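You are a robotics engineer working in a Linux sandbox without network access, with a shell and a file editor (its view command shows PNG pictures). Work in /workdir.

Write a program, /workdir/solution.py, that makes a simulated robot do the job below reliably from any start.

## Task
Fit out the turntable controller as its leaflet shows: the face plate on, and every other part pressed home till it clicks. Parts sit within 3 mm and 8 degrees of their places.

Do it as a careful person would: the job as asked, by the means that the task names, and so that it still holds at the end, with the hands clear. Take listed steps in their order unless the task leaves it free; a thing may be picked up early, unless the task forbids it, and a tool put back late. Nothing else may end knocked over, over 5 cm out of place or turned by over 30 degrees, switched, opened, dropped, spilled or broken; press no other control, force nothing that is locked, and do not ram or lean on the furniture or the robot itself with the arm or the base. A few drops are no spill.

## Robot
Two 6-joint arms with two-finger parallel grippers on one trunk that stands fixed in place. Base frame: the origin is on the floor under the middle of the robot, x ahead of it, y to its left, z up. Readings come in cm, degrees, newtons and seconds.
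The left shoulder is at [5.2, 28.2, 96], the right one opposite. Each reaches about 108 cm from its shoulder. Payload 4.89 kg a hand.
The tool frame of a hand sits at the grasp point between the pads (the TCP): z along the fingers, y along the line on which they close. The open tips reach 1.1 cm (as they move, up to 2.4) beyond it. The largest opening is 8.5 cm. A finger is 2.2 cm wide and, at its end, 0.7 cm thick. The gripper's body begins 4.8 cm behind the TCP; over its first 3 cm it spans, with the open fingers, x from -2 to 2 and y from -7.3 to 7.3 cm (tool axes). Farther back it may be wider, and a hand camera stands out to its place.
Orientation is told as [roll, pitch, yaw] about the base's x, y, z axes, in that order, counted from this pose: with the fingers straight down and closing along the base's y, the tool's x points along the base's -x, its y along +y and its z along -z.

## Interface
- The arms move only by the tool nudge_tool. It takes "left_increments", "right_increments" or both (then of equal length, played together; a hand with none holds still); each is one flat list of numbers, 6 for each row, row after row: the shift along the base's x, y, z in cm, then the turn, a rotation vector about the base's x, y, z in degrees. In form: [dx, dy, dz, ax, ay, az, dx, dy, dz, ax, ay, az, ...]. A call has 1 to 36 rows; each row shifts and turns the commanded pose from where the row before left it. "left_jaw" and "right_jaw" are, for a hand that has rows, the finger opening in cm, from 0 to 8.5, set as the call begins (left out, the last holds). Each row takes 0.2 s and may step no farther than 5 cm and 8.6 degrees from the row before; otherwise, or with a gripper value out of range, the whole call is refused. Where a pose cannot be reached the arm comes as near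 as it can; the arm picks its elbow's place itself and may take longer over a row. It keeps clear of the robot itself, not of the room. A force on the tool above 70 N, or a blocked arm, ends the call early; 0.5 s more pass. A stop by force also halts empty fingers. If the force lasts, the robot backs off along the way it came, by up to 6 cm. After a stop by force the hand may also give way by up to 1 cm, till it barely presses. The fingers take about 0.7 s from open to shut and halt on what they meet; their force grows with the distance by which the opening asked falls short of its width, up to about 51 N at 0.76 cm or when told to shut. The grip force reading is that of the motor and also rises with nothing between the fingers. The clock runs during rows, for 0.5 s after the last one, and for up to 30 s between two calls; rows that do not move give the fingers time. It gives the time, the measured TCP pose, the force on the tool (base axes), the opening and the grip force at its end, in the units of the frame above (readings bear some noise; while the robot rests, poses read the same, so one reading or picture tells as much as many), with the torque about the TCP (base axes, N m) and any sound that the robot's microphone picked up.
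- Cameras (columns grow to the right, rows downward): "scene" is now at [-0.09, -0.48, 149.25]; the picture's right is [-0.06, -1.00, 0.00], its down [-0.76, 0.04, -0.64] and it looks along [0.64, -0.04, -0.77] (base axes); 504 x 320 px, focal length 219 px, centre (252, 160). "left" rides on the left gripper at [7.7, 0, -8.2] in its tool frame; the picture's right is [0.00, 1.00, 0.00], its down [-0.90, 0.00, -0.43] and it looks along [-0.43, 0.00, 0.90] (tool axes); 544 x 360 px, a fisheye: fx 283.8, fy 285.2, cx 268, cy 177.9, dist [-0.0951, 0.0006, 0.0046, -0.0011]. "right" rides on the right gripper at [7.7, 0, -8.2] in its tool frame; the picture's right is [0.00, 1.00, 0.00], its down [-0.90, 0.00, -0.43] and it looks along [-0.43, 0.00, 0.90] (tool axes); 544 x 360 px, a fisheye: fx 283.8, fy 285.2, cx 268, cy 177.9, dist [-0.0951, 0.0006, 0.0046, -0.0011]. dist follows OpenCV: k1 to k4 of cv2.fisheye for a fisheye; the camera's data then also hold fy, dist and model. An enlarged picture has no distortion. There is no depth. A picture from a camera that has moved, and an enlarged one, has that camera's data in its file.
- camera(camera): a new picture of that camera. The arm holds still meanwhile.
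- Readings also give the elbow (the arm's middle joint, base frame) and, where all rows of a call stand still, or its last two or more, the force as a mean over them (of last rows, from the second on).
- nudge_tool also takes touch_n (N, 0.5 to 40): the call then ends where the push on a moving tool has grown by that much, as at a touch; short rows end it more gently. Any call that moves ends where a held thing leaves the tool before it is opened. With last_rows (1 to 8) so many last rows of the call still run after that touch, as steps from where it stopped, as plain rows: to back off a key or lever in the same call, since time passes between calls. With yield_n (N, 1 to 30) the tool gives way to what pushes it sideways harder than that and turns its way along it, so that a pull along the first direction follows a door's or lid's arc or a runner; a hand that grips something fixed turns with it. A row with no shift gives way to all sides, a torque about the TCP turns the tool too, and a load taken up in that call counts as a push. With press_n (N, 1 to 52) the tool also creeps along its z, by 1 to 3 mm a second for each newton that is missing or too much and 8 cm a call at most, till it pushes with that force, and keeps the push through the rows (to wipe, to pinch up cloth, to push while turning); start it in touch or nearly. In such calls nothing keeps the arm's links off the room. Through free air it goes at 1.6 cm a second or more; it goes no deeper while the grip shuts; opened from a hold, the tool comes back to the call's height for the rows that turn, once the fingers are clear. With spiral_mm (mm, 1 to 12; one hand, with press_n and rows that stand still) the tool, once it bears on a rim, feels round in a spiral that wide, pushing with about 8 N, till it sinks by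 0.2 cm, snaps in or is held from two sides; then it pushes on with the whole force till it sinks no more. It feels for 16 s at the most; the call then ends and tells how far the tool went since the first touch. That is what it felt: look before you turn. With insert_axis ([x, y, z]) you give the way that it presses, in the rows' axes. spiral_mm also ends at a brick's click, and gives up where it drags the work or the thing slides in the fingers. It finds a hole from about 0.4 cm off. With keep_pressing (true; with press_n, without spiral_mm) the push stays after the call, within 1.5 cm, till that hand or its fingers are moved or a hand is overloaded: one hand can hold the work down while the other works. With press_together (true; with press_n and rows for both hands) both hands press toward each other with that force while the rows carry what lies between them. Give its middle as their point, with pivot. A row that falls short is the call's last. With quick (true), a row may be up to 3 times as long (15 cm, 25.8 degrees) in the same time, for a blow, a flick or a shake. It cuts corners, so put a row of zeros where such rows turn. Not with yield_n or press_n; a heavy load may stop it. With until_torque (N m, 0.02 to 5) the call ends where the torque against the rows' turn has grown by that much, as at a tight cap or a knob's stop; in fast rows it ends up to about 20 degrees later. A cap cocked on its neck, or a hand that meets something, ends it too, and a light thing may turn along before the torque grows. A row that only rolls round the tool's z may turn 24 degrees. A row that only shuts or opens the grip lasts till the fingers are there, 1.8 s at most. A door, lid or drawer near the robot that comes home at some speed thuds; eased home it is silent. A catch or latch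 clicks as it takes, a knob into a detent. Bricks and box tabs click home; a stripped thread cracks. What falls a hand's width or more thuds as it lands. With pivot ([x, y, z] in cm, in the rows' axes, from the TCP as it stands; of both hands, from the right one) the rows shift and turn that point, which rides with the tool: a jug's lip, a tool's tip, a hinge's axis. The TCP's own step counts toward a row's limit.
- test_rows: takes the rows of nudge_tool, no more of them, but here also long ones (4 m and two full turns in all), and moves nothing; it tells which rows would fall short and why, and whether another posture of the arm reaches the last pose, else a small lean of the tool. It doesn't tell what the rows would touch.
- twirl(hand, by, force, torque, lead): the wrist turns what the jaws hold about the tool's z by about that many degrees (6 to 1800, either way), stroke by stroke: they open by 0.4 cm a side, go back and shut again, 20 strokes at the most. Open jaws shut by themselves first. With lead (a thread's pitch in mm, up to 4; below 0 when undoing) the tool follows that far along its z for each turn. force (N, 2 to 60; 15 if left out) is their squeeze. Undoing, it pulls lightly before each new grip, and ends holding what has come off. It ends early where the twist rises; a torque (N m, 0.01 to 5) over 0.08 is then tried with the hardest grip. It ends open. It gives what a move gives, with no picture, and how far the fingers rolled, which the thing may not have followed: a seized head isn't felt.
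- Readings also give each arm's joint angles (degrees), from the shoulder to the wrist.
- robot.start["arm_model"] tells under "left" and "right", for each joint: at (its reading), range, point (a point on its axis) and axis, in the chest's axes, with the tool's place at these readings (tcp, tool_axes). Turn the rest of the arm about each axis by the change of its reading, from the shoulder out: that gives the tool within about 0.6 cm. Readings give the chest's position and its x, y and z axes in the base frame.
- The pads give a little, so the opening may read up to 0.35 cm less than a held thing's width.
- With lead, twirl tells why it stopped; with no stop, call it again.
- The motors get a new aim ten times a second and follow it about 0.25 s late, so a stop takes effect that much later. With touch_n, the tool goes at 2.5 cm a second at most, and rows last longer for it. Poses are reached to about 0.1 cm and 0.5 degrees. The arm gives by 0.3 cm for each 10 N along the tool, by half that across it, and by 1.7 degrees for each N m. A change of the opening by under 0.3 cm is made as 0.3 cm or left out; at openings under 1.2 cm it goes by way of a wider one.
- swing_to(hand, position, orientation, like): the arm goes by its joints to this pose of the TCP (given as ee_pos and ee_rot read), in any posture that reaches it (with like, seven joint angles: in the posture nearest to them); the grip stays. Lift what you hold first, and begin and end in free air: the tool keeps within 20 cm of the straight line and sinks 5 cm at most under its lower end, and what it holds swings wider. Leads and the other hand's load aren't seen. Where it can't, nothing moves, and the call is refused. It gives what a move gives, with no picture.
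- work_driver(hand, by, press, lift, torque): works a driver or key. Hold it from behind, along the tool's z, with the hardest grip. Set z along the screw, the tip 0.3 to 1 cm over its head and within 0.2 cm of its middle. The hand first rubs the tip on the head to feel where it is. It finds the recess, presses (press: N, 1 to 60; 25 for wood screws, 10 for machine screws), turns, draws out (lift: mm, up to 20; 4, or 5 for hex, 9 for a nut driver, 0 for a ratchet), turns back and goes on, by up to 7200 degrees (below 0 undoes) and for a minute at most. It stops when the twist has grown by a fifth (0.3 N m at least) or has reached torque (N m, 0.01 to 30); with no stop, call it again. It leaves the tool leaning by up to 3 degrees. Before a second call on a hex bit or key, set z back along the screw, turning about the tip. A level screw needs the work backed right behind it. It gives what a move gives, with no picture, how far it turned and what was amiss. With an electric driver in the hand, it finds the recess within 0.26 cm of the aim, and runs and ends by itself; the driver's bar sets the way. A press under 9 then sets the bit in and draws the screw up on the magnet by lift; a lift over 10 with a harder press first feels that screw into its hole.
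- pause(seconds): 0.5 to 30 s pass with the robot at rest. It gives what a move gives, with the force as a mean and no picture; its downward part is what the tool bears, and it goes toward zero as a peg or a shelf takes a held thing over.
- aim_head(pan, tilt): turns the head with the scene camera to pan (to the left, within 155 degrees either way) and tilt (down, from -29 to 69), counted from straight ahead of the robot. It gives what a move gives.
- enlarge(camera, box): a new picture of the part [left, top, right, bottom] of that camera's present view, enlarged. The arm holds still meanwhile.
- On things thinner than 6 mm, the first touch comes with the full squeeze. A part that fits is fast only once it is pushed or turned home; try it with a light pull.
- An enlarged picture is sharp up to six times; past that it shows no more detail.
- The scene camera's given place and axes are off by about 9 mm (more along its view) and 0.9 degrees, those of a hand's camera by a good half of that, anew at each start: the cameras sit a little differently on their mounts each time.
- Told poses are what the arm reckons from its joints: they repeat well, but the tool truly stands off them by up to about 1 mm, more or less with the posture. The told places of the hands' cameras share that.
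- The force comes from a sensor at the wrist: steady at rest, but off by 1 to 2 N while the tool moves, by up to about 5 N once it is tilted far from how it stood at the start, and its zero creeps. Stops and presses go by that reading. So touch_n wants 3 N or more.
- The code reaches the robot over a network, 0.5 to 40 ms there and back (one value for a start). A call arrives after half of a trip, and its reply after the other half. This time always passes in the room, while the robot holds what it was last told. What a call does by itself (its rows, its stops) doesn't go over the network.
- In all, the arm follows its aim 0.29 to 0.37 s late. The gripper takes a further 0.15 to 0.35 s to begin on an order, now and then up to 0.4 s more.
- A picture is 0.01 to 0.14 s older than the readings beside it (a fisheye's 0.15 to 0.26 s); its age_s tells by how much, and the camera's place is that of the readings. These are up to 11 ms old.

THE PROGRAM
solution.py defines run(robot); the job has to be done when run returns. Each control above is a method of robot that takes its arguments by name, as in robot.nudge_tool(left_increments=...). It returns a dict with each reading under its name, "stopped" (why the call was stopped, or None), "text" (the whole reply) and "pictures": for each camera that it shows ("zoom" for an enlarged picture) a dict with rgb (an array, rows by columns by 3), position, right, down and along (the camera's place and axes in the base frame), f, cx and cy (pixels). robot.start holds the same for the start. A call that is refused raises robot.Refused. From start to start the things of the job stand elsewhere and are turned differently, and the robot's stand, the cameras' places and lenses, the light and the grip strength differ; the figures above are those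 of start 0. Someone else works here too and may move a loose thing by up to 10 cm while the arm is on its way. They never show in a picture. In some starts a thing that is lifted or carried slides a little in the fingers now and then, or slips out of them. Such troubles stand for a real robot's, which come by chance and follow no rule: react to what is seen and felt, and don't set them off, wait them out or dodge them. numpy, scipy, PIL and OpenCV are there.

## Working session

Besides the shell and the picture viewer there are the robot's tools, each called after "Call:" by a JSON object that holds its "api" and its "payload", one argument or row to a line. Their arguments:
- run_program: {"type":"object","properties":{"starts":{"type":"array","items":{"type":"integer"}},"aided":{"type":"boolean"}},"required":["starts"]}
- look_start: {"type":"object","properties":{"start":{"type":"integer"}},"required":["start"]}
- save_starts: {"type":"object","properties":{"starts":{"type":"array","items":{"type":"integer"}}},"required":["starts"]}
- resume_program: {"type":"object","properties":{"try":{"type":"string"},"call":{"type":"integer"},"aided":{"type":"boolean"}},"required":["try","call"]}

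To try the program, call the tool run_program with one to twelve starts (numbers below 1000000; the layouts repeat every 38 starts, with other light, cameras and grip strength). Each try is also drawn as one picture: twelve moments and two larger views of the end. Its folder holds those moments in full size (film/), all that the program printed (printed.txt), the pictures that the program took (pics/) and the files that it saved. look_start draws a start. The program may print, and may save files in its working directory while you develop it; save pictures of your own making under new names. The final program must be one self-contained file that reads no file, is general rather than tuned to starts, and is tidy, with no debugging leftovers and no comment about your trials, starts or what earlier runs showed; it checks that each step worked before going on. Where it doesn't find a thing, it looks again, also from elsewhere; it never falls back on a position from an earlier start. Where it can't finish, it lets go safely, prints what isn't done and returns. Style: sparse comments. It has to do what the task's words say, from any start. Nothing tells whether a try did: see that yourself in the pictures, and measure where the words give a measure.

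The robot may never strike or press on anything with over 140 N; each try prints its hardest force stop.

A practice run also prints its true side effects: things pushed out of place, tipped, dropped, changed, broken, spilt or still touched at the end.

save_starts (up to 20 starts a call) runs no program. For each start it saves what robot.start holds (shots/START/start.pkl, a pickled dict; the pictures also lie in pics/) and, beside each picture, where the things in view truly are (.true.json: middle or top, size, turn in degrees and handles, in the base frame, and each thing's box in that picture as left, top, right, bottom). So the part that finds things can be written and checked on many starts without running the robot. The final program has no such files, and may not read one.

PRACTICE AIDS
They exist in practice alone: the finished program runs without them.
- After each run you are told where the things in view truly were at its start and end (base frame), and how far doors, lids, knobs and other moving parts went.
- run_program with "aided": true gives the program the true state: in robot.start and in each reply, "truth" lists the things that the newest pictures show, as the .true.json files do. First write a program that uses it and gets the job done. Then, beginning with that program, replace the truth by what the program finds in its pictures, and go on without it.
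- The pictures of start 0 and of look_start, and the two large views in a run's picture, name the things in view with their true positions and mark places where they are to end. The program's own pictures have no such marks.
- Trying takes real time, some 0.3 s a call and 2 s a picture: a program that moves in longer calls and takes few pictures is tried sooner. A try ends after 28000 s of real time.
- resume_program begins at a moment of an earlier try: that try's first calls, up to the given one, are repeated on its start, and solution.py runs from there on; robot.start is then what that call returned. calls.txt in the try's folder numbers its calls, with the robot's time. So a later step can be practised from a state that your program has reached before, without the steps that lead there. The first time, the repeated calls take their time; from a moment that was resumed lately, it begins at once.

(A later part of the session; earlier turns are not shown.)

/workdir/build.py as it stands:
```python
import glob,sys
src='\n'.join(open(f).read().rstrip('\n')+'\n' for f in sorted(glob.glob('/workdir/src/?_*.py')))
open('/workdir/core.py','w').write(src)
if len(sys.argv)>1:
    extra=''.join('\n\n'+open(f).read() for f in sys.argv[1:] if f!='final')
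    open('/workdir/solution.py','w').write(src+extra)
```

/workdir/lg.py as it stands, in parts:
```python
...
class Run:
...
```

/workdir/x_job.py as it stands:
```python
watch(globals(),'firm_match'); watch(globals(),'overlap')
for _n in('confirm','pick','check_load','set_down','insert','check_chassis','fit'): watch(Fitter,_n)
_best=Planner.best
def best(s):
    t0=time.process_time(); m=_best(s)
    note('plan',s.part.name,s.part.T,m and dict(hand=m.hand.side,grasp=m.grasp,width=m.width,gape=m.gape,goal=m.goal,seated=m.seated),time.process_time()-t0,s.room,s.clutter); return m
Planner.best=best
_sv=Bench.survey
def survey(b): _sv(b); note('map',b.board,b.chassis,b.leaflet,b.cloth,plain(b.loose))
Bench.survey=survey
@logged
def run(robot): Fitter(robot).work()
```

```bash
cd /workdir && cat src/i_find.py lg.py dev.py mont.py
```

```text
# ---------------------------------------------------------------- finding things

BOARD = Shape(0.6).frame((0, 0, 0), BOARD_SIZE[:2], (1, 0), (0, 1))
PANEL = Shape(0.5).frame((0, 14.85, 0), (42, 29.7), (0, 1))
LYING_BACK = SHEET @ pose(turn(X, 90))


def firm_match(shape, T, views, spread, give, enough=0.68):
    """Matches from several starting points, within spread of T, till one fits well."""
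    sigmas = [s for s in (0.8, 0.5, 0.3) if s <= spread] + [0.16, 0.09, 0.05, 0.03]
    best = T, 0.0
    for way in (0 * X, X, -X, Y, -Y, X + Y, X - Y, Y - X, -X - Y):
        trial = match(shape, shifted(T, 0.6 * spread * way), views, sigmas, give, T)
        best = max(best, trial, key=lambda fit: fit[1])
        if best[1] > enough:
            break
    return best


def board_in_scene(view, level):
    """How far off its size the work board seems, and its rough pose."""
    scale, best = view.f / 110, (np.inf, None)
    green = colour_mask(view, "green", scale)
    greens = [c for c in blobs(green, scale, 2.0) if 90 < footprint(view.on_level(c, level))[1].prod() < 500]
    for outline in blobs(colour_mask(view, "board", scale) | green, scale, 1.5):
        if any(cv2.pointPolygonTest(outline, tuple(c.mean(0)), False) > 0 for c in greens):
            T, size = footprint(view.on_level(outline, level))
            best = min(best, (np.linalg.norm(size - BOARD_SIZE[:2]), T), key=lambda fit: fit[0])
    return best


def facing_away(T):
    return T if T[:2, 1] @ T[:2, 3] > 0 else T @ pose(turn(Z, 180))


def find_board(views, guess):
    """The work board's pose, from the blue patches that lie on a guess at it."""
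    points = [np.zeros((0, 3))]
    for view in views:
        scale = view.scale(view.on_level(view.centre, guess[2, 3]))
        for outline in blobs(colour_mask(view, "board", scale), scale, 2.5):
            patch = view.on_level(outline, guess[2, 3])
            if (np.abs(carry(inverse(guess), patch.mean(0))[:2]) < (33, 17)).all():
                points.append(patch)
    if len(points) > 1:
        T, size = footprint(np.vstack(points))
        guess = facing_away(T) if np.linalg.norm(size - BOARD_SIZE[:2]) < 5 else guess
    give = (5, 5, 0.001), (0.001, 0.001, 8)
    return match(BOARD, guess, views, (1.5, 0.8, 0.4, 0.2, 0.1), give, judge=board_edge)[0]


def board_edge(edges, colour):
    """Favours edges with the board's blue on the inside alone."""
    blue = np.linalg.norm(tint(colour) - edges.view.cast - BOARD_TINT, axis=2) < 0.14
    return 0.05 + (blue[:, :-4] & ~blue[:, 4:]) * 0.95


def find_chassis(shape, views, board):
    """The chassis' pose from its green circuit board, in the view that shows most of that."""
    level, found = board[2, 3], []
    for view in views:
        scale = view.scale(view.on_level(view.centre, level))
        for outline in blobs(colour_mask(view, "green", scale), scale, 1.0):
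            T, size = footprint(view.on_level(outline, level + PCB))
            if size.prod() > 120 and (np.abs(carry(inverse(board), T[:3, 3])[:2]) < (36, 20)).all():
                found.append((np.linalg.norm(size - (20.4, 13.8)), shifted(T, -PCB * Z), size, view))
    best = None, 0.45
    for _, T, size, view in sorted(found, key=lambda entry: entry[0])[:3]:
        for yaw in (0, 180):
            guess = T @ pose(turn(Z, yaw)) @ pose(p=(0, min(size[1] - 13.8, 0) / 2, 0))
            best = max(best, firm_match(shape, guess, [view], 0.8, (1.5, (0.7, 0.7, 8)), 0.6), key=lambda fit: fit[1])
        if best[1] > 0.6:
            break
    return best[0]


def find_leaflet(views, board):
    """The leaflet stands behind the board: a bright, printed panel that leans back."""
    edge, out = PANEL.rows[::4, :3], np.cross(PANEL.rows[::4, 3:6], Z)
    out *= np.sign(((edge - (0, 14.85, 0)) * out).sum(1))[:, None]
    low = edge[:, 1] < 20
    rings = carry(LYING_BACK, np.stack([edge[low] + d * out[low] for d in (-0.6, 0.6, -4.5, 2.2)]))
    maps = []
    for view in views:
        scale = view.scale(view.on_level(view.centre, board[2, 3]))
        light = np.log(cv2.GaussianBlur(view.soft.min(2), (0, 0), 0.25 * scale) + 8)
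        busy = np.abs(cv2.Laplacian(np.log(view.soft.mean(2) + 8), -1, ksize=3)) > 0.12
        busy = np.minimum(4 * cv2.blur(np.float32(busy), (int(2 * scale) + 1,) * 2), 1)
        blue = cv2.dilate(colour_mask(view, "board", scale), np.ones((5, 5), np.uint8))
        maps.append(np.dstack([light, busy, blue, view.unblocked()]).astype(np.float32))

    def best_of(T, xs, ys, yaws):
        places = np.array([carry(T, (x, y, 0)) for x in xs for y in ys])
        best = -1, T
        for R in (T[:3, :3] @ turn(Z, yaw) for yaw in yaws):
            total, count = 0, 20
            for view, layers in zip(views, maps):
                pixels = view.project((rings @ R.T)[:, None] + places[None, :, None])
                light, busy, blue, free = np.moveaxis([view.sample(ring, layers) for ring in pixels], -1, 0)
                seen = view.shows(pixels[:2]).all(0) * free[0] * free[1]
                step = np.clip((light[0] - light[1]) / 0.15, -1, 1) * (1 - blue[1])
                total = total + (seen * (step + view.shows(pixels[2:]).all(0) * (busy[2] - busy[3]))).sum(1)
                count = count + seen.sum(1)
            score = total / count
            best = max(best, (score.max(), pose(R, places[score.argmax()])), key=lambda fit: fit[0])
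        return best

    _, T = best_of(board @ pose(p=(0, 0, -BOARD_SIZE[2])), np.arange(-30, 31, 1.5), np.arange(24, 42), range(-28, 29, 4))
    score, T = best_of(T, np.arange(-2, 2.1, 0.4), np.arange(-1.2, 1.3, 0.2), np.arange(-3, 3.1, 0.75))
    return T if score > 0.45 else None


def cloth_boxes(views, board):
    """Columns that hold the cloth: a purple heap, much larger than a part."""
    grid = np.array([(x, y, 1.0) for x in range(-51, 52, 3) for y in range(-21, 46, 3)])
    votes = np.zeros(len(grid))
    for view in views:
        scale = view.scale(view.on_level(view.centre, board[2, 3]))
        heaps = [c for c in blobs(colour_mask(view, "purple", scale), scale) if cv2.contourArea(c) > 22 * scale ** 2]
        mask = cv2.fillPoly(np.zeros(view.rgb.shape[:2], np.float32), [np.int32(c) for c in heaps], 1)
        points = carry(board, grid)
        pixels = view.project(points)
        seen = view.shows(pixels) & ~hidden(points, view.eye, view.blockers)
        votes += seen * (view.sample(pixels[None], mask)[0] - 0.6)
    return np.vstack([np.zeros((0, 15))] + [box(p, (3, 3, 7), board) for p in grid[votes > 0]])


def sightings(views, board):
    """Patches that may be loose parts, as colour, place and for the plate a pose; the likeliest come first."""
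    level, found = board[2, 3], []
    for view in views:
        scale = view.scale(view.on_level(view.centre, level))
        for colour in ("orange", "purple", "black", "green", "blue", "red"):
            for outline in blobs(colour_mask(view, colour, scale), scale, 0.6 if colour == "black" else 0.35):
                points = view.on_level(outline, level + 0.6)
                T, size = footprint(points)
                near = (np.abs(carry(inverse(board), T[:3, 3])[:2] - (0, 4)) < (43, 25)).all()
                if near and size[1] > 0.8 and size[0] < 8 and hidden(points, view.eye, view.blockers).mean() < 0.6:
                    whole = view.shows(outline, 1).all()
                    found.append((colour, T[:3, 3], None, min(size.prod(), 3) * (1 if whole else 0.1)))
        found += [("white", T[:3, 3] + 0.75 * Z, T, size[0] ** 4) for T, size in plate_guesses(view, board, level)]
    groups = []
    for entry in sorted(found, key=lambda entry: -entry[3]):
        if entry[0] == "black" and groups and groups[0][0][0] == "white":
            if (np.abs(carry(inverse(groups[0][0][2]), entry[1])[:2]) < (9, 1.8)).all():
                continue
        reach = 9 if entry[0] == "white" else 1.8
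        group = next((g for g in groups if g[0][0] == entry[0] and np.linalg.norm(g[0][1] - entry[1]) < reach), None)
        groups.append([entry]) if group is None else group.append(entry)
    groups.sort(key=lambda group: -sum(entry[3] for entry in group))
    return [(g[0][0], np.average([e[1] for e in g], 0, [e[3] for e in g]), g[0][2]) for g in groups]


def plate_guesses(view, board, level):
    """Poses of long white patches on the board."""
    scale = view.scale(view.on_level(view.centre, level))
    inside = np.zeros(view.rgb.shape[:2], np.uint8)
    corners = carry(board, [(x * 30.3, y * 14.3, 0) for x, y in ((1, 1), (1, -1), (-1, -1), (-1, 1))])
    cv2.fillConvexPoly(inside, np.int32(view.project(corners)), 1)
    for outline in blobs(colour_mask(view, "white", scale) & inside, scale, 2.0):
        T, size = footprint(view.on_level(outline, level + KINDS["face plate"].size[2]))
        if 8 < size[0] < 23 and 3 < size[1] < 6.5 and not hidden(T[None, :3, 3], view.eye, view.blockers)[0]:
            yield pose(T[:3, :3], (*T[:2, 3], level)), size


def read_plate(views, guess):
    """The face plate's poses near a guess, either way round: a list of (score, name, pose), best first."""
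    shape, give = KINDS["face plate"].shape, ((3, 3, 1), (3, 3, 10))
    starts = [guess @ pose(p=(x, 0, 0)) for x in (0, -1.5, 1.5, -3, 3, -4.5, 4.5)]
    T = max((match(shape, S, views, (0.6, 0.35, 0.2, 0.1), give) for S in starts), key=lambda fit: fit[1])[0]
    fits = [match(shape, T @ pose(turn(Z, yaw)), views, (0.15, 0.08, 0.04, 0.03), (1, 5)) for yaw in (0, 180)]
    return sorted(((support, "face plate", T) for T, support in fits), key=lambda reading: -reading[0])


def calibration(shape, views, T):
    """The camera's true seat on its mount and the chassis' pose, from views of the chassis; and the misfit."""
    marks = np.array([(x, y, z) for x in (-8, 8) for y in (-6, 6) for z in (PCB, SHOULDER)])
    fits = [(view, *firm_match(shape, T, [view], 0.8, (1.5, (0.8, 0.8, 2)))) for view in views]
    fits = [(view, match(shape, U, [view], (0.05, 0.03))[0]) for view, U, support in fits if support > 0.55]
    seen = [(view, view.project(carry(U, marks))) for view, U in fits]

    def six(x):
        return pose(Rotation.from_rotvec(x[3:], degrees=True).as_matrix(), x[:3])

    def misfit(x):
        errors = [x[:3] / 5, x[3:5] / 0.15, x[5:6] / 5, x[6:] / 0.6]
        for view, pixels in seen:
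            view.T = view.told @ six(x[6:])
            errors.append((view.project(carry(T @ six(x[:6]), marks)) - pixels).ravel() / view.scale(T[:3, 3]) / 0.05)
        return np.concatenate(errors)

    best = least_squares(misfit, np.zeros(12), loss="soft_l1")
    return six(best.x[6:]), T @ six(best.x[:6]), 0.05 * best.fun[12:].std() if len(seen) > 2 else np.inf
from dev import *
import glob,os,sys
NM={'fuse carrier':'fuse carrier','timer module':'timer','fluted knob':'knob','red lamp lens':'lens','orange relay':'relay','short terminal plug':'short plug','long terminal plug':'long plug','round capacitor':'capacitor','face plate':'face plate'}
class Run:
    def __init__(s,d):
        s.d=d if os.path.exists(d) else sorted(glob.glob(f'runs/*_start{d}'))[-1]; s.log,s.truth=pickle.load(open(s.d+'/log.pkl','rb'))
        fs=sorted((f for f in glob.glob(s.d+'/pics/*.png') if not os.path.basename(f).startswith('000')),key=lambda f:int(os.path.basename(f).split('_')[0]))
        ns=[int(l.split()[0]) for l in open(s.d+'/calls.txt') if l.split()[3] in('camera','enlarge')]
        if len(ns)!=len(fs): print('pics',len(fs),'calls',len(ns))
        s.pics=dict(zip(ns,fs))
    def view(s,p):
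        v=View(loadpic(s.pics[p['n']]),np.eye(4),p['blockers'],p['cast']); v.T=p['T']; v.n=p['n']; return v
    def calls(s,name): return [e for e in s.log if e[0]=='call' and e[3]==name]
    def notes(s,name): return [e for e in s.log if e[0]=='note' and e[3]==name]
    def near(s,p): return min((t for t in s.truth if t['name'] in NM),key=lambda t:np.linalg.norm(np.array(t['centre'])-p))
    def G(s,n): return next((pose(turn(Z,t['yaw']),(*t['centre'][:2],t['foot_top_z'][0])) for t in s.truth if t['name']==n),None)
    def im(s,n): return cv2.imread(s.pics[n])
def survey_report(r,full=False):
    print('==',r.d)
    for e in r.calls('calibration'): print(' calib n',e[1],'t',e[2],to6(e[5][0]).round(2),'misfit %.3f'%e[5][2])
    for e in r.notes('map')[:1]:
        for n,T in zip(('blue work board','controller chassis','controller leaflet'),e[4:7]):
            if r.G(n) is not None: print(' ',n[-7:],T is not None and to6(inverse(r.G(n))@T)[[0,1,2,5]].round(2),end='')
        print(' cloth',len(e[7]))
    last=None; got=[]
    for e in r.log:
        if e[0]=='move' and e[10]: print('  stop',e[1],e[3],e[10],e[6])
        if e[0]=='call' and e[3] in('read_part','read_plate'): last=e
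        if e[0]=='call' and e[3]=='inspect':
            p=e[4][1]; t=r.near(p['point']); dist=np.linalg.norm(p['point']-t['centre']); R=last and last[5]
            if e[5] and R:
                sc,n,T=R[0]; k=KINDS[n]; off=carry(T,k.middle)-t['centre']; got.append(t); nv=len(last[4][1 if last[3]=='read_part' else 0])
                bad=n!=NM[t['name']] or np.abs(off).max()>.25 or abs(angle(T[:3,2],Z)-t['tilt'])>4 or lead(R)<.1 and n!='face plate' or sc<.25
                if full or bad or nv>2: print(f"  n{e[1]} {t['name'][:12]:12} {n:12} views {nv} sc {sc:.2f} lead {lead(R):.2f} tilt {angle(T[:3,2],Z):.0f}/{t['tilt']}",off.round(2),'BAD' if bad else '')
            else: print(f"  n{e[6]}-{e[1]} dropped {p['colour']}",p['point'].round(1),t['name'],'%.1f'%dist,R and '%.2f'%R[0][0])
            last=None
    for t in r.truth:
        if t['name'] in NM and not any(np.linalg.norm(np.subtract(t['centre'],g['centre']))<1 for g in got): print('  MISSED',t)
if __name__=='__main__':
    for d in sys.argv[1:]: survey_report(Run(d))
from core import *
import pickle,json,mont
from scipy.optimize import least_squares
np.set_printoptions(precision=3,suppress=True,linewidth=170)
def draw(view,items,up=1):
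    im=view.rgb[:,:,::-1].copy()
    if up!=1: im=cv2.resize(im,None,fx=up,fy=up,interpolation=cv2.INTER_CUBIC)
    for it in items:
        sh,T=it[:2]; col=it[2] if len(it)>2 else (0,0,255)
        e=Edges(sh,T,view,2)
        for p in e.pixels: cv2.circle(im,tuple(np.round(((p+.5)*up-.5)*8).astype(int)),8,col,-1,cv2.LINE_AA,3)
    return im
def v6(x): return pose(Rotation.from_rotvec(x[3:6],degrees=True).as_matrix(),x[:3])
def to6(T): return np.concatenate([T[:3,3],Rotation.from_matrix(T[:3,:3]).as_rotvec(degrees=True)])
def loadpic(path):
    d=json.load(open(path[:-4]+'.json')); d={k:(np.array(v) if isinstance(v,list) else v) for k,v in d.items()}; d['rgb']=cv2.imread(path)[:,:,::-1]; return d
import sys,cv2,numpy as np
def mont(ims,cols,size=None,out='/workdir/pics/m.png',labels=None):
    if size is None: size=(max(i.shape[1] for i in ims),max(i.shape[0] for i in ims))
    T=[]
    for k,i in enumerate(ims):
        s=min(size[0]/i.shape[1],size[1]/i.shape[0]); j=cv2.resize(i,(int(i.shape[1]*s),int(i.shape[0]*s)),interpolation=cv2.INTER_AREA if s<1 else cv2.INTER_LINEAR)
        t=np.zeros((size[1],size[0],3),np.uint8); t[:j.shape[0],:j.shape[1]]=j
        if labels: cv2.putText(t,str(labels[k]),(3,14),0,0.45,(0,255,255),1)
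        T.append(t)
    while len(T)%cols: T.append(np.zeros_like(T[0]))
    cv2.imwrite(out,np.vstack([np.hstack(T[i:i+cols]) for i in range(0,len(T),cols)]))
if __name__=='__main__':
    cols=int(sys.argv[1]); w=int(sys.argv[2]); fs=sys.argv[3:]
    ims=[cv2.imread(f) for f in fs]
    mont(ims,cols,(w,int(w*ims[0].shape[0]/ims[0].shape[1])),labels=[f.split('/')[-1][:-4] for f in fs])
```

```bash
cd /workdir && python3 build.py x_log.py x_job.py && python3 -c "import solution" && ls start0/pics
```

```text
000_left.json
000_left.png
000_right.json
000_right.png
000_scene.json
000_scene.png
```

Call:
{"api": "run_program", "payload": {
  "starts": [0,16,2],
  "aided": true
}}

```text
start 0: the program ran to its end; ended at 443 s after 302 calls; force stops 0; side effects: none; picture: runs/012_start0/film.png
truly, at the start (base frame, cm): controller chassis middle [71.8, -1.3, 78.0], turned 31.0 degrees; face plate middle [47.0, 1.8, 75.6], turned -45.0 degrees; orange relay middle [60.6, 16.9, 76.0], turned -80.0 degrees; fuse carrier middle [82.5, -22.9, 75.5], turned 15.0 degrees; fuse carrier middle [68.8, -25.3, 75.5], turned -143.0 degrees; short terminal plug middle [58.1, -10.5, 75.5], turned -25.0 degrees; long terminal plug middle [48.0, 15.0, 75.5], turned -125.0 degrees; timer module middle [78.9, -12.7, 75.6], turned -172.0 degrees; round capacitor middle [48.9, 8.6, 76.1], turned -30.0 degrees; fluted knob middle [74.2, -30.0, 75.7], turned -115.0 degrees; fluted knob middle [67.5, -20.1, 75.7], turned -134.0 degrees; red lamp lens middle [89.9, -8.2, 75.7], turned -78.0 degrees; purple cloth middle [66.5, 32.8, 75.6], its own corners [[59.0, 42.5, 74.1], [71.1, 37.0, 74.1], [66.6, 22.7, 74.1], [63.5, 23.4, 74.1]], 26% lying open; blue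 work board middle [67.2, -5.0, 74.4], turned -45.0 degrees; controller leaflet middle [99.9, 7.0, 87.3], turned -39.0 degrees
truly, at the end (base frame, cm): controller chassis middle [71.9, -1.2, 78.0], turned 31.0 degrees; face plate middle [47.0, 1.8, 75.6], turned -45.0 degrees; orange relay middle [63.2, -1.2, 79.8], turned 31.0 degrees; fuse carrier middle [71.4, 3.8, 78.9], turned 32.0 degrees; fuse carrier middle [75.4, 6.2, 78.9], turned 31.0 degrees; short terminal plug middle [58.4, -11.8, 75.5], turned 71.0 degrees; long terminal plug middle [48.0, 15.0, 75.5], turned -125.0 degrees; timer module middle [78.9, -12.7, 75.6], turned -172.0 degrees; round capacitor middle [67.3, 1.3, 79.7], turned -18.0 degrees; fluted knob middle [74.3, -30.0, 75.7], turned -115.0 degrees; fluted knob middle [67.5, -20.1, 75.7], turned -134.0 degrees; red lamp lens middle [90.0, -8.2, 75.7], turned -78.0 degrees; blue work board middle [67.2, -4.9, 74.4], turned -45.0 degrees
relay 8 [-0.04 -0.02  0.5 ] [-1.48 -0.57  5.15] 0
relay 20 [-0.01 -0.01  0.41] [-4.62 -2.15 17.27] 0
relay 35 [ 0.01  0.01 -0.08] [-6.76 -3.4  28.56] 0
relay 50 [ 0.03  0.05 -0.12] [-9.08 -3.68 46.98] 0
capacitor 8 [0.02 0.08 0.61] [-0.8   0.2   5.42] 0
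capacitor 20 [-0.04  0.11  0.11] [-3.23  0.51 13.51] 0
capacitor 35 [-0.03  0.14  0.06] [-7.65 -1.89 30.74] 0
capacitor 50 [ 0.04  0.14 -0.3 ] [-10.99  -3.78  45.2 ] 0
fuse carrier 8 [0.02 0.08 0.33] [-0.89  1.18  4.47] 0
fuse carrier 20 [0.05 0.1  0.17] [-3.51  0.25 16.33] 0
fuse carrier 35 [ 0.06  0.12 -0.22] [-5.7  -1.13 29.42] 0
fuse carrier 50 [ 0.11  0.2  -0.37] [-8.24 -1.73 46.15] 0
fuse carrier 8 [0.   0.07 0.28] [-0.24  1.48  4.12] 0
fuse carrier 20 [0.   0.08 0.06] [-3.63  0.29 16.32] 0
fuse carrier 35 [ 0.01  0.1  -0.27] [-4.54 -1.36 29.4 ] 0
fuse carrier 50 [ 0.04  0.15 -0.37] [-7.01 -2.16 46.66] 0
Traceback (most recent call last):
  File "solution.py", line 1842, in run
    try: f(SPY[0])
         ~^^^^^^^^
  File "solution.py", line 1859, in run
    def run(robot): Fitter(robot).work()
                    ~~~~~~~~~~~~~~~~~~^^
  File "solution.py", line 1791, in work
    if not self.fit(name, seat, depth):
           ~~~~~~~~^^^^^^^^^^^^^^^^^^^
  File "solution.py", line 1833, in g
    try: r=f(*a,**k)
           ~^^^^^^^^
  File "solution.py", line 1779, in fit
    raise GiveUp("lost")
<run_path>.GiveUp: lost
calls 302 t 443.5 cpu 21

start 16: the program ran to its end; ended at 1048 s after 719 calls; force stops 0; side effects: none; picture: runs/012_start16/film.png
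truly, at the start (base frame, cm): controller chassis middle [70.3, -5.7, 78.0], turned -45.0 degrees; face plate middle [47.7, 0.5, 75.6], turned -45.0 degrees; orange relay middle [74.3, 5.7, 76.0], turned 161.0 degrees; fuse carrier middle [68.5, -24.8, 75.5], turned 113.0 degrees; fuse carrier middle [88.3, -14.2, 75.5], turned 32.0 degrees; short terminal plug middle [60.1, 11.7, 75.5], turned -108.0 degrees; long terminal plug middle [67.7, 14.0, 75.5], turned 75.0 degrees; timer module middle [77.0, -20.8, 75.6], turned 146.0 degrees; round capacitor middle [54.3, 9.0, 76.1], turned -142.0 degrees; fluted knob middle [84.5, -19.2, 75.7], turned 148.0 degrees; fluted knob middle [80.3, -25.2, 75.7], turned 0.0 degrees; red lamp lens middle [74.7, -28.2, 75.7], turned 36.0 degrees; blue work board middle [67.8, -6.2, 74.4], turned -45.0 degrees; purple cloth middle [66.5, 32.8, 75.6], its own corners [[59.0, 42.5, 74.1], [71.1, 37.0, 74.1], [66.6, 22.7, 74.1], [63.5, 23.4, 74.1]], 26% lying open
truly, at the end (base frame, cm): controller chassis middle [70.5, -5.6, 78.0], turned -45.0 degrees; face plate middle [67.2, -8.8, 79.0], turned -45.0 degrees; orange relay middle [56.6, 20.7, 76.0], turned -180.0 degrees; fuse carrier middle [78.5, -7.2, 78.9], turned 134.0 degrees; fuse carrier middle [75.3, -3.9, 78.9], turned -44.0 degrees; short terminal plug middle [65.5, -0.1, 78.9], turned 135.0 degrees; long terminal plug middle [69.2, -3.8, 78.9], turned 136.0 degrees; timer module middle [74.3, -8.9, 79.2], turned 134.0 degrees; round capacitor middle [71.9, -0.5, 79.6], turned -145.0 degrees; fluted knob middle [66.9, -8.6, 80.7], turned 156.0 degrees; fluted knob middle [62.8, -4.5, 80.7], turned 24.0 degrees; red lamp lens middle [71.6, -13.3, 80.6], turned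 48.0 degrees
not fitted: relay
capacitor 8 [-0.01  0.04  0.78] [-1.71 -2.02  6.43] 0
capacitor 20 [-0.02  0.04  0.77] [-5.18 -4.12 17.3 ] 0
capacitor 35 [-0.1  -0.03  0.02] [-8.68 -5.79 27.18] 0
capacitor 50 [ 0.07  0.04 -0.36] [-8.31 -5.11 41.43] 0
fuse carrier 8 [-0.04 -0.04  0.53] [-0.79 -2.48  5.08] 0
fuse carrier 20 [-0.03 -0.04  0.42] [-4.07 -4.91 17.  ] 0
fuse carrier 35 [ 0.01 -0.04 -0.11] [-7.74 -4.82 27.93] 0
fuse carrier 50 [ 0.02 -0.04 -0.11] [-13.25  -6.98  46.82] 0
fuse carrier 8 [ 0.03 -0.04  0.42] [-0.31 -1.04  4.75] 0
fuse carrier 20 [ 0.03 -0.04 -0.11] [-2.31 -1.9  13.43] 0
fuse carrier 35 [ 0.03 -0.05 -0.12] [-4.5  -3.87 30.24] 0
fuse carrier 50 [ 0.11 -0.06 -0.22] [-8.86 -6.44 46.84] 0
short plug 8 [0.03 0.02 0.48] [-0.05 -0.86  5.09] 0
short plug 20 [0.01 0.02 0.23] [-3.29 -2.87 16.26] 0
short plug 35 [ 0.04  0.02 -0.12] [-6.69 -5.68 29.2 ] 0
short plug 50 [ 0.1  -0.02 -0.17] [-9.99 -8.51 46.97] 0
long plug 8 [ 0.1  -0.1   0.65] [ 0.71 -3.78  5.64] 0
long plug 20 [ 0.09 -0.08  0.42] [-1.21 -5.5  15.64] 0
long plug 35 [ 0.06 -0.02  0.14] [-5.03 -6.89 29.93] 0
long plug 50 [ 0.05 -0.02  0.06] [-9.44 -7.98 46.91] 0
timer 8 [-0.01  0.05  0.6 ] [-0.21  1.06  4.79] 0
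timer 20 [-0.04  0.06  0.37] [-3.25  0.79 16.25] 0
timer 35 [-0.03  0.06 -0.01] [-6.62 -0.51 29.34] 0
timer 50 [-0.02  0.06 -0.01] [-11.13  -2.37  47.18] 0
face plate 8 [-0.03  0.04  0.41] [ 0.58 -0.54 -0.17] 0
knob 8 [ 0.01 -0.01  0.08] [ 0.48 -0.46  1.15] 0
knob 20 [0.01 0.   0.05] [-3.49 -1.94 16.61] 0
knob 35 [-0.01  0.01 -0.06] [-9.48 -4.91 31.5 ] 0
knob 50 [ 0.02 -0.02 -0.36] [-10.69  -7.11  45.92] 0
knob 8 [-0.03 -0.04  0.29] [ 0.63 -0.02  1.11] 0
knob 20 [ 0.02 -0.01  0.11] [-2.03 -1.21 15.68] 0
knob 35 [-0.04  0.01  0.01] [-6.77 -3.89 31.64] 0
knob 50 [ 0.01 -0.03 -0.37] [-10.16  -5.37  45.32] 0
lens 8 [0.02 0.01 0.24] [0.61 0.44 2.82] 0
lens 20 [0.02 0.05 0.12] [-1.41  0.61 16.45] 0
lens 35 [0.02 0.05 0.09] [-6.570e+00 -2.000e-02  3.233e+01] 0
lens 50 [ 0.05  0.07 -0.19] [-8.48 -0.73 45.68] 0
calls 719 t 1047.5 cpu 47

start 2: the program ran to its end; ended at 795 s after 546 calls; force stops 0; side effects: none; picture: runs/012_start2/film.png
truly, at the start (base frame, cm): controller chassis middle [65.1, 0.0, 78.0], turned -45.0 degrees; face plate middle [42.8, 15.8, 75.6], turned -42.0 degrees; orange relay middle [54.8, 28.3, 76.0], turned -18.0 degrees; fuse carrier middle [72.0, -27.1, 75.5], turned -36.0 degrees; fuse carrier middle [84.7, -15.6, 75.5], turned 74.0 degrees; short terminal plug middle [68.5, 10.0, 75.5], turned 52.0 degrees; long terminal plug middle [55.9, 12.1, 75.5], turned -65.0 degrees; timer module middle [89.6, -6.3, 75.6], turned 128.0 degrees; round capacitor middle [50.3, 24.7, 76.1], turned -149.0 degrees; fluted knob middle [93.8, -11.7, 75.7], turned 82.0 degrees; fluted knob middle [68.0, -16.0, 75.7], turned -75.0 degrees; red lamp lens middle [60.5, -16.2, 75.7], turned 19.0 degrees; purple cloth middle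 [62.9, 36.4, 75.6], its own corners [[55.4, 46.1, 74.1], [67.6, 40.6, 74.1], [63.1, 26.2, 74.1], [59.9, 26.9, 74.1]], 26% lying open; controller leaflet middle [95.5, 12.7, 87.3], turned -51.0 degrees; blue work board middle [63.6, -1.4, 74.4], turned -45.0 degrees
truly, at the end (base frame, cm): controller chassis middle [65.2, 0.0, 78.0], turned -45.0 degrees; face plate middle [42.8, 15.8, 75.6], turned -42.0 degrees; orange relay middle [63.2, 8.5, 79.8], turned -46.0 degrees; fuse carrier middle [73.2, -1.5, 78.9], turned -46.0 degrees; fuse carrier middle [70.0, 1.7, 78.9], turned -45.0 degrees; short terminal plug middle [60.2, 5.5, 78.9], turned 135.0 degrees; long terminal plug middle [63.9, 1.9, 78.9], turned -45.0 degrees; timer module middle [84.1, -11.3, 75.6], turned 124.0 degrees; round capacitor middle [66.6, 5.1, 79.7], turned -33.0 degrees; fluted knob middle [93.9, -11.7, 75.7], turned 82.0 degrees; fluted knob middle [68.1, -16.0, 75.7], turned -75.0 degrees; red lamp lens middle [60.5, -16.2, 75.7], turned 19.0 degrees; blue work board middle [63.7, -1.4, 74.4], turned -45.0 degrees; controller leaflet middle [95.5, 12.7, 87.3], turned -51.0 degrees; cross coupler middle [111.7, -27.6, 75.3], turned 0.0 degrees; door lever middle [60.9, 90.7, 102.1], turned to -0.0 degrees (shut 0.0, open 40.0)
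truly, parts that move: door lever turns from 0 (shut) to 40 (open) degrees: -0 at the start, -0 to -0 on the way, -0 at the end
relay 8 [ 0.04 -0.02  0.5 ] [-1.37  1.2   5.23] 0
relay 20 [ 0.06 -0.02  0.37] [-4.73  2.57 17.26] 0
relay 35 [ 0.05 -0.02 -0.11] [-6.86  4.07 28.16] 0
relay 50 [ 0.04 -0.   -0.13] [-9.84  6.61 46.07] 0
capacitor 8 [0.01 0.03 0.62] [-1.08  0.58  5.59] 0
capacitor 20 [-0.01  0.04  0.38] [-4.54  2.08 16.02] 0
capacitor 35 [0.02 0.04 0.03] [-7.06  4.   29.59] 0
capacitor 50 [ 0.04 -0.06 -0.44] [-9.28  4.37 44.78] 0
fuse carrier 8 [ 0.03 -0.02  0.52] [-0.84 -1.    5.7 ] 0
fuse carrier 20 [ 0.02 -0.04  0.42] [-3.99 -2.65 17.17] 0
fuse carrier 35 [ 0.03 -0.04 -0.13] [-6.72 -4.25 27.85] 0
fuse carrier 50 [ 0.03 -0.04 -0.13] [-9.02 -6.76 46.73] 0
fuse carrier 8 [0.06 0.   0.48] [-1.54 -1.3   5.8 ] 0
fuse carrier 20 [0.06 0.   0.31] [-4.96 -2.8  16.81] 0
fuse carrier 35 [ 0.05  0.   -0.08] [-8.09 -5.13 29.51] 0
fuse carrier 50 [ 0.06  0.   -0.08] [-12.6   -7.72  47.65] 0
short plug 8 [-0.    0.03  0.43] [-0.62 -1.25  5.26] 0
short plug 20 [-0.01  0.01 -0.07] [-2.97 -3.06 14.76] 0
short plug 35 [-0.02  0.02 -0.08] [-8.46 -6.18 31.43] 0
short plug 50 [-0.06  0.06 -0.18] [-12.92  -8.35  47.05] 0
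long plug 8 [-0.04  0.06  0.69] [-1.98 -1.78  5.98] 0
long plug 20 [-0.05  0.05  0.48] [-4.   -3.73 16.6 ] 0
long plug 35 [-0.03  0.11  0.1 ] [-7.67 -3.8  29.82] 0
long plug 50 [-0.03  0.12  0.09] [-12.23  -5.46  47.55] 0
Traceback (most recent call last):
  File "solution.py", line 1842, in run
    try: f(SPY[0])
         ~^^^^^^^^
  File "solution.py", line 1859, in run
    def run(robot): Fitter(robot).work()
                    ~~~~~~~~~~~~~~~~~~^^
  File "solution.py", line 1791, in work
    if not self.fit(name, seat, depth):
           ~~~~~~~~^^^^^^^^^^^^^^^^^^^
  File "solution.py", line 1833, in g
    try: r=f(*a,**k)
           ~^^^^^^^^
  File "solution.py", line 1779, in fit
    raise GiveUp("lost")
<run_path>.GiveUp: lost
calls 546 t 794.5 cpu 31
```

View /workdir/runs/012_start16/film.png

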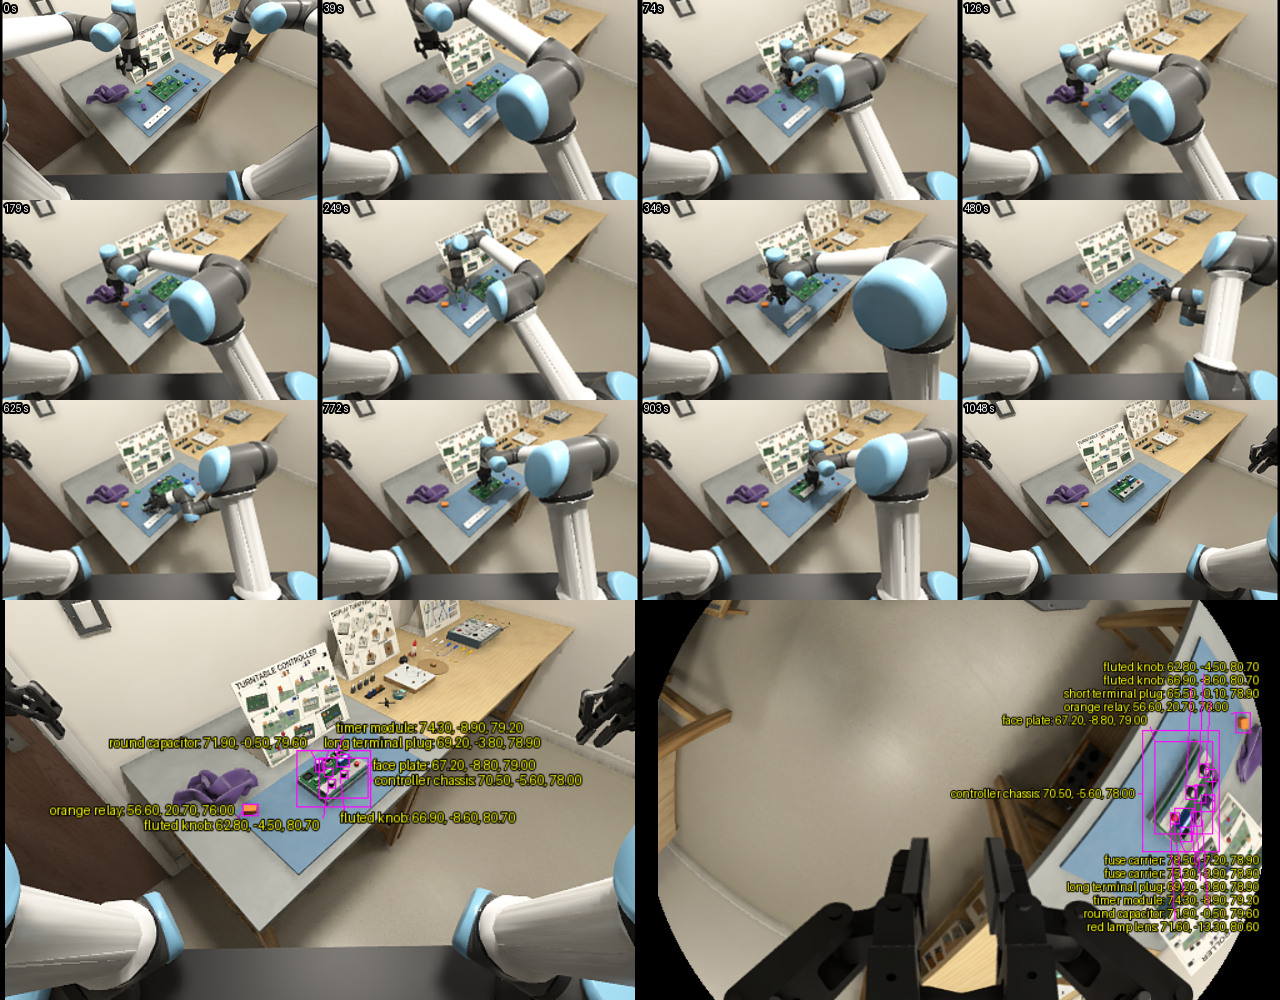

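```bash
cd /workdir && python3 -c "
from lg import *
r=Run('runs/012_start16')
import collections
c=collections.Counter()
for e in r.log:
    if e[0]=='move':
        for l in e[11]: c[l[:150]]+=1
for k,v in c.most_common(30): print(v,k)
print([e for e in r.log if e[0]=='move' and 'press_n' in e[5]][:4])
"; sed -n 1,5p runs/012_start16/calls.txt; grep -n -i "click\|sound" runs/012_start16/* 2>/dev/null | head; ls runs/012_start16
```

```text
9 heard: snap
5 stopped in row 15 (right hand): the force on the tool changed by as much as was asked; the commanded pose now lies on the row's line, as far along as 
3 stopped in row 16 (right hand): the force on the tool changed by as much as was asked; the commanded pose now lies on the row's line, as far along as 
2 stopped in row 14 (right hand): the force on the tool changed by as much as was asked; the commanded pose now lies on the row's line, as far along as 
2 stopped in row 2 (right hand): the held thing left the tool; the commanded pose is now the measured one
1 stopped in row 13 (right hand): the force on the tool changed by as much as was asked; the commanded pose now lies on the row's line, as far along as 
1 stopped in row 12 (right hand): the force on the tool changed by as much as was asked; the commanded pose now lies on the row's line, as far along as 
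[('move', 213, 308.5, 'right', 6, {'press_n': 8, 'insert_axis': [0, 0, -1]}, [71.83, -0.56, 82.05], [-0.2, 0.0, 29.7], [-1.71, -2.02, 6.43], 2.49, None, []), ('move', 214, 310.2, 'right', 5, {'press_n': 20, 'insert_axis': [0, 0, -1]}, [71.82, -0.56, 82.04], [-0.2, -0.2, 29.7], [-5.18, -4.12, 17.3], 2.49, None, []), ('move', 215, 312.0, 'right', 5, {'press_n': 35, 'insert_axis': [0, 0, -1]}, [71.74, -0.63, 81.29], [-0.2, 0.2, 29.6], [-8.68, -5.79, 27.18], 2.49, None, ['heard: snap']), ('move', 216, 313.9, 'right', 6, {'press_n': 50, 'insert_axis': [0, 0, -1]}, [71.91, -0.56, 80.91], [-0.1, -0.4, 29.5], [-8.31, -5.11, 41.43], 2.49, None, [])]
1 2.8 s nudge_tool
2 6.1 s nudge_tool
3 6.2 s test_rows
4 10.3 s nudge_tool
5 10.3 s enlarge
runs/012_start16/solution.py:985:        self.clicks = 0
runs/012_start16/solution.py:994:        self.clicks += "click" in reply.get("text", "").lower()
runs/012_start16/solution.py:1749:        clicks = hand.clicks
runs/012_start16/solution.py:1759:            clicks = hand.clicks
runs/012_start16/solution.py:1761:            print(part.name, force, np.round(hand.T[:3, 3] - goal[:3, 3], 2), hand.force, hand.clicks - clicks)
runs/012_start16/solution.py:1762:            if hand.clicks > clicks:
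runs/012_start16/solution.py:1808:                extra=[l for l in r['text'].split('\n') if not l.startswith(('left_','right_','chest','head','t:','left joints','right joints'))]+[q for q in r if 'sound' in q]
calls.txt
film
film.png
log.pkl
pics
printed.txt
solution.py
```

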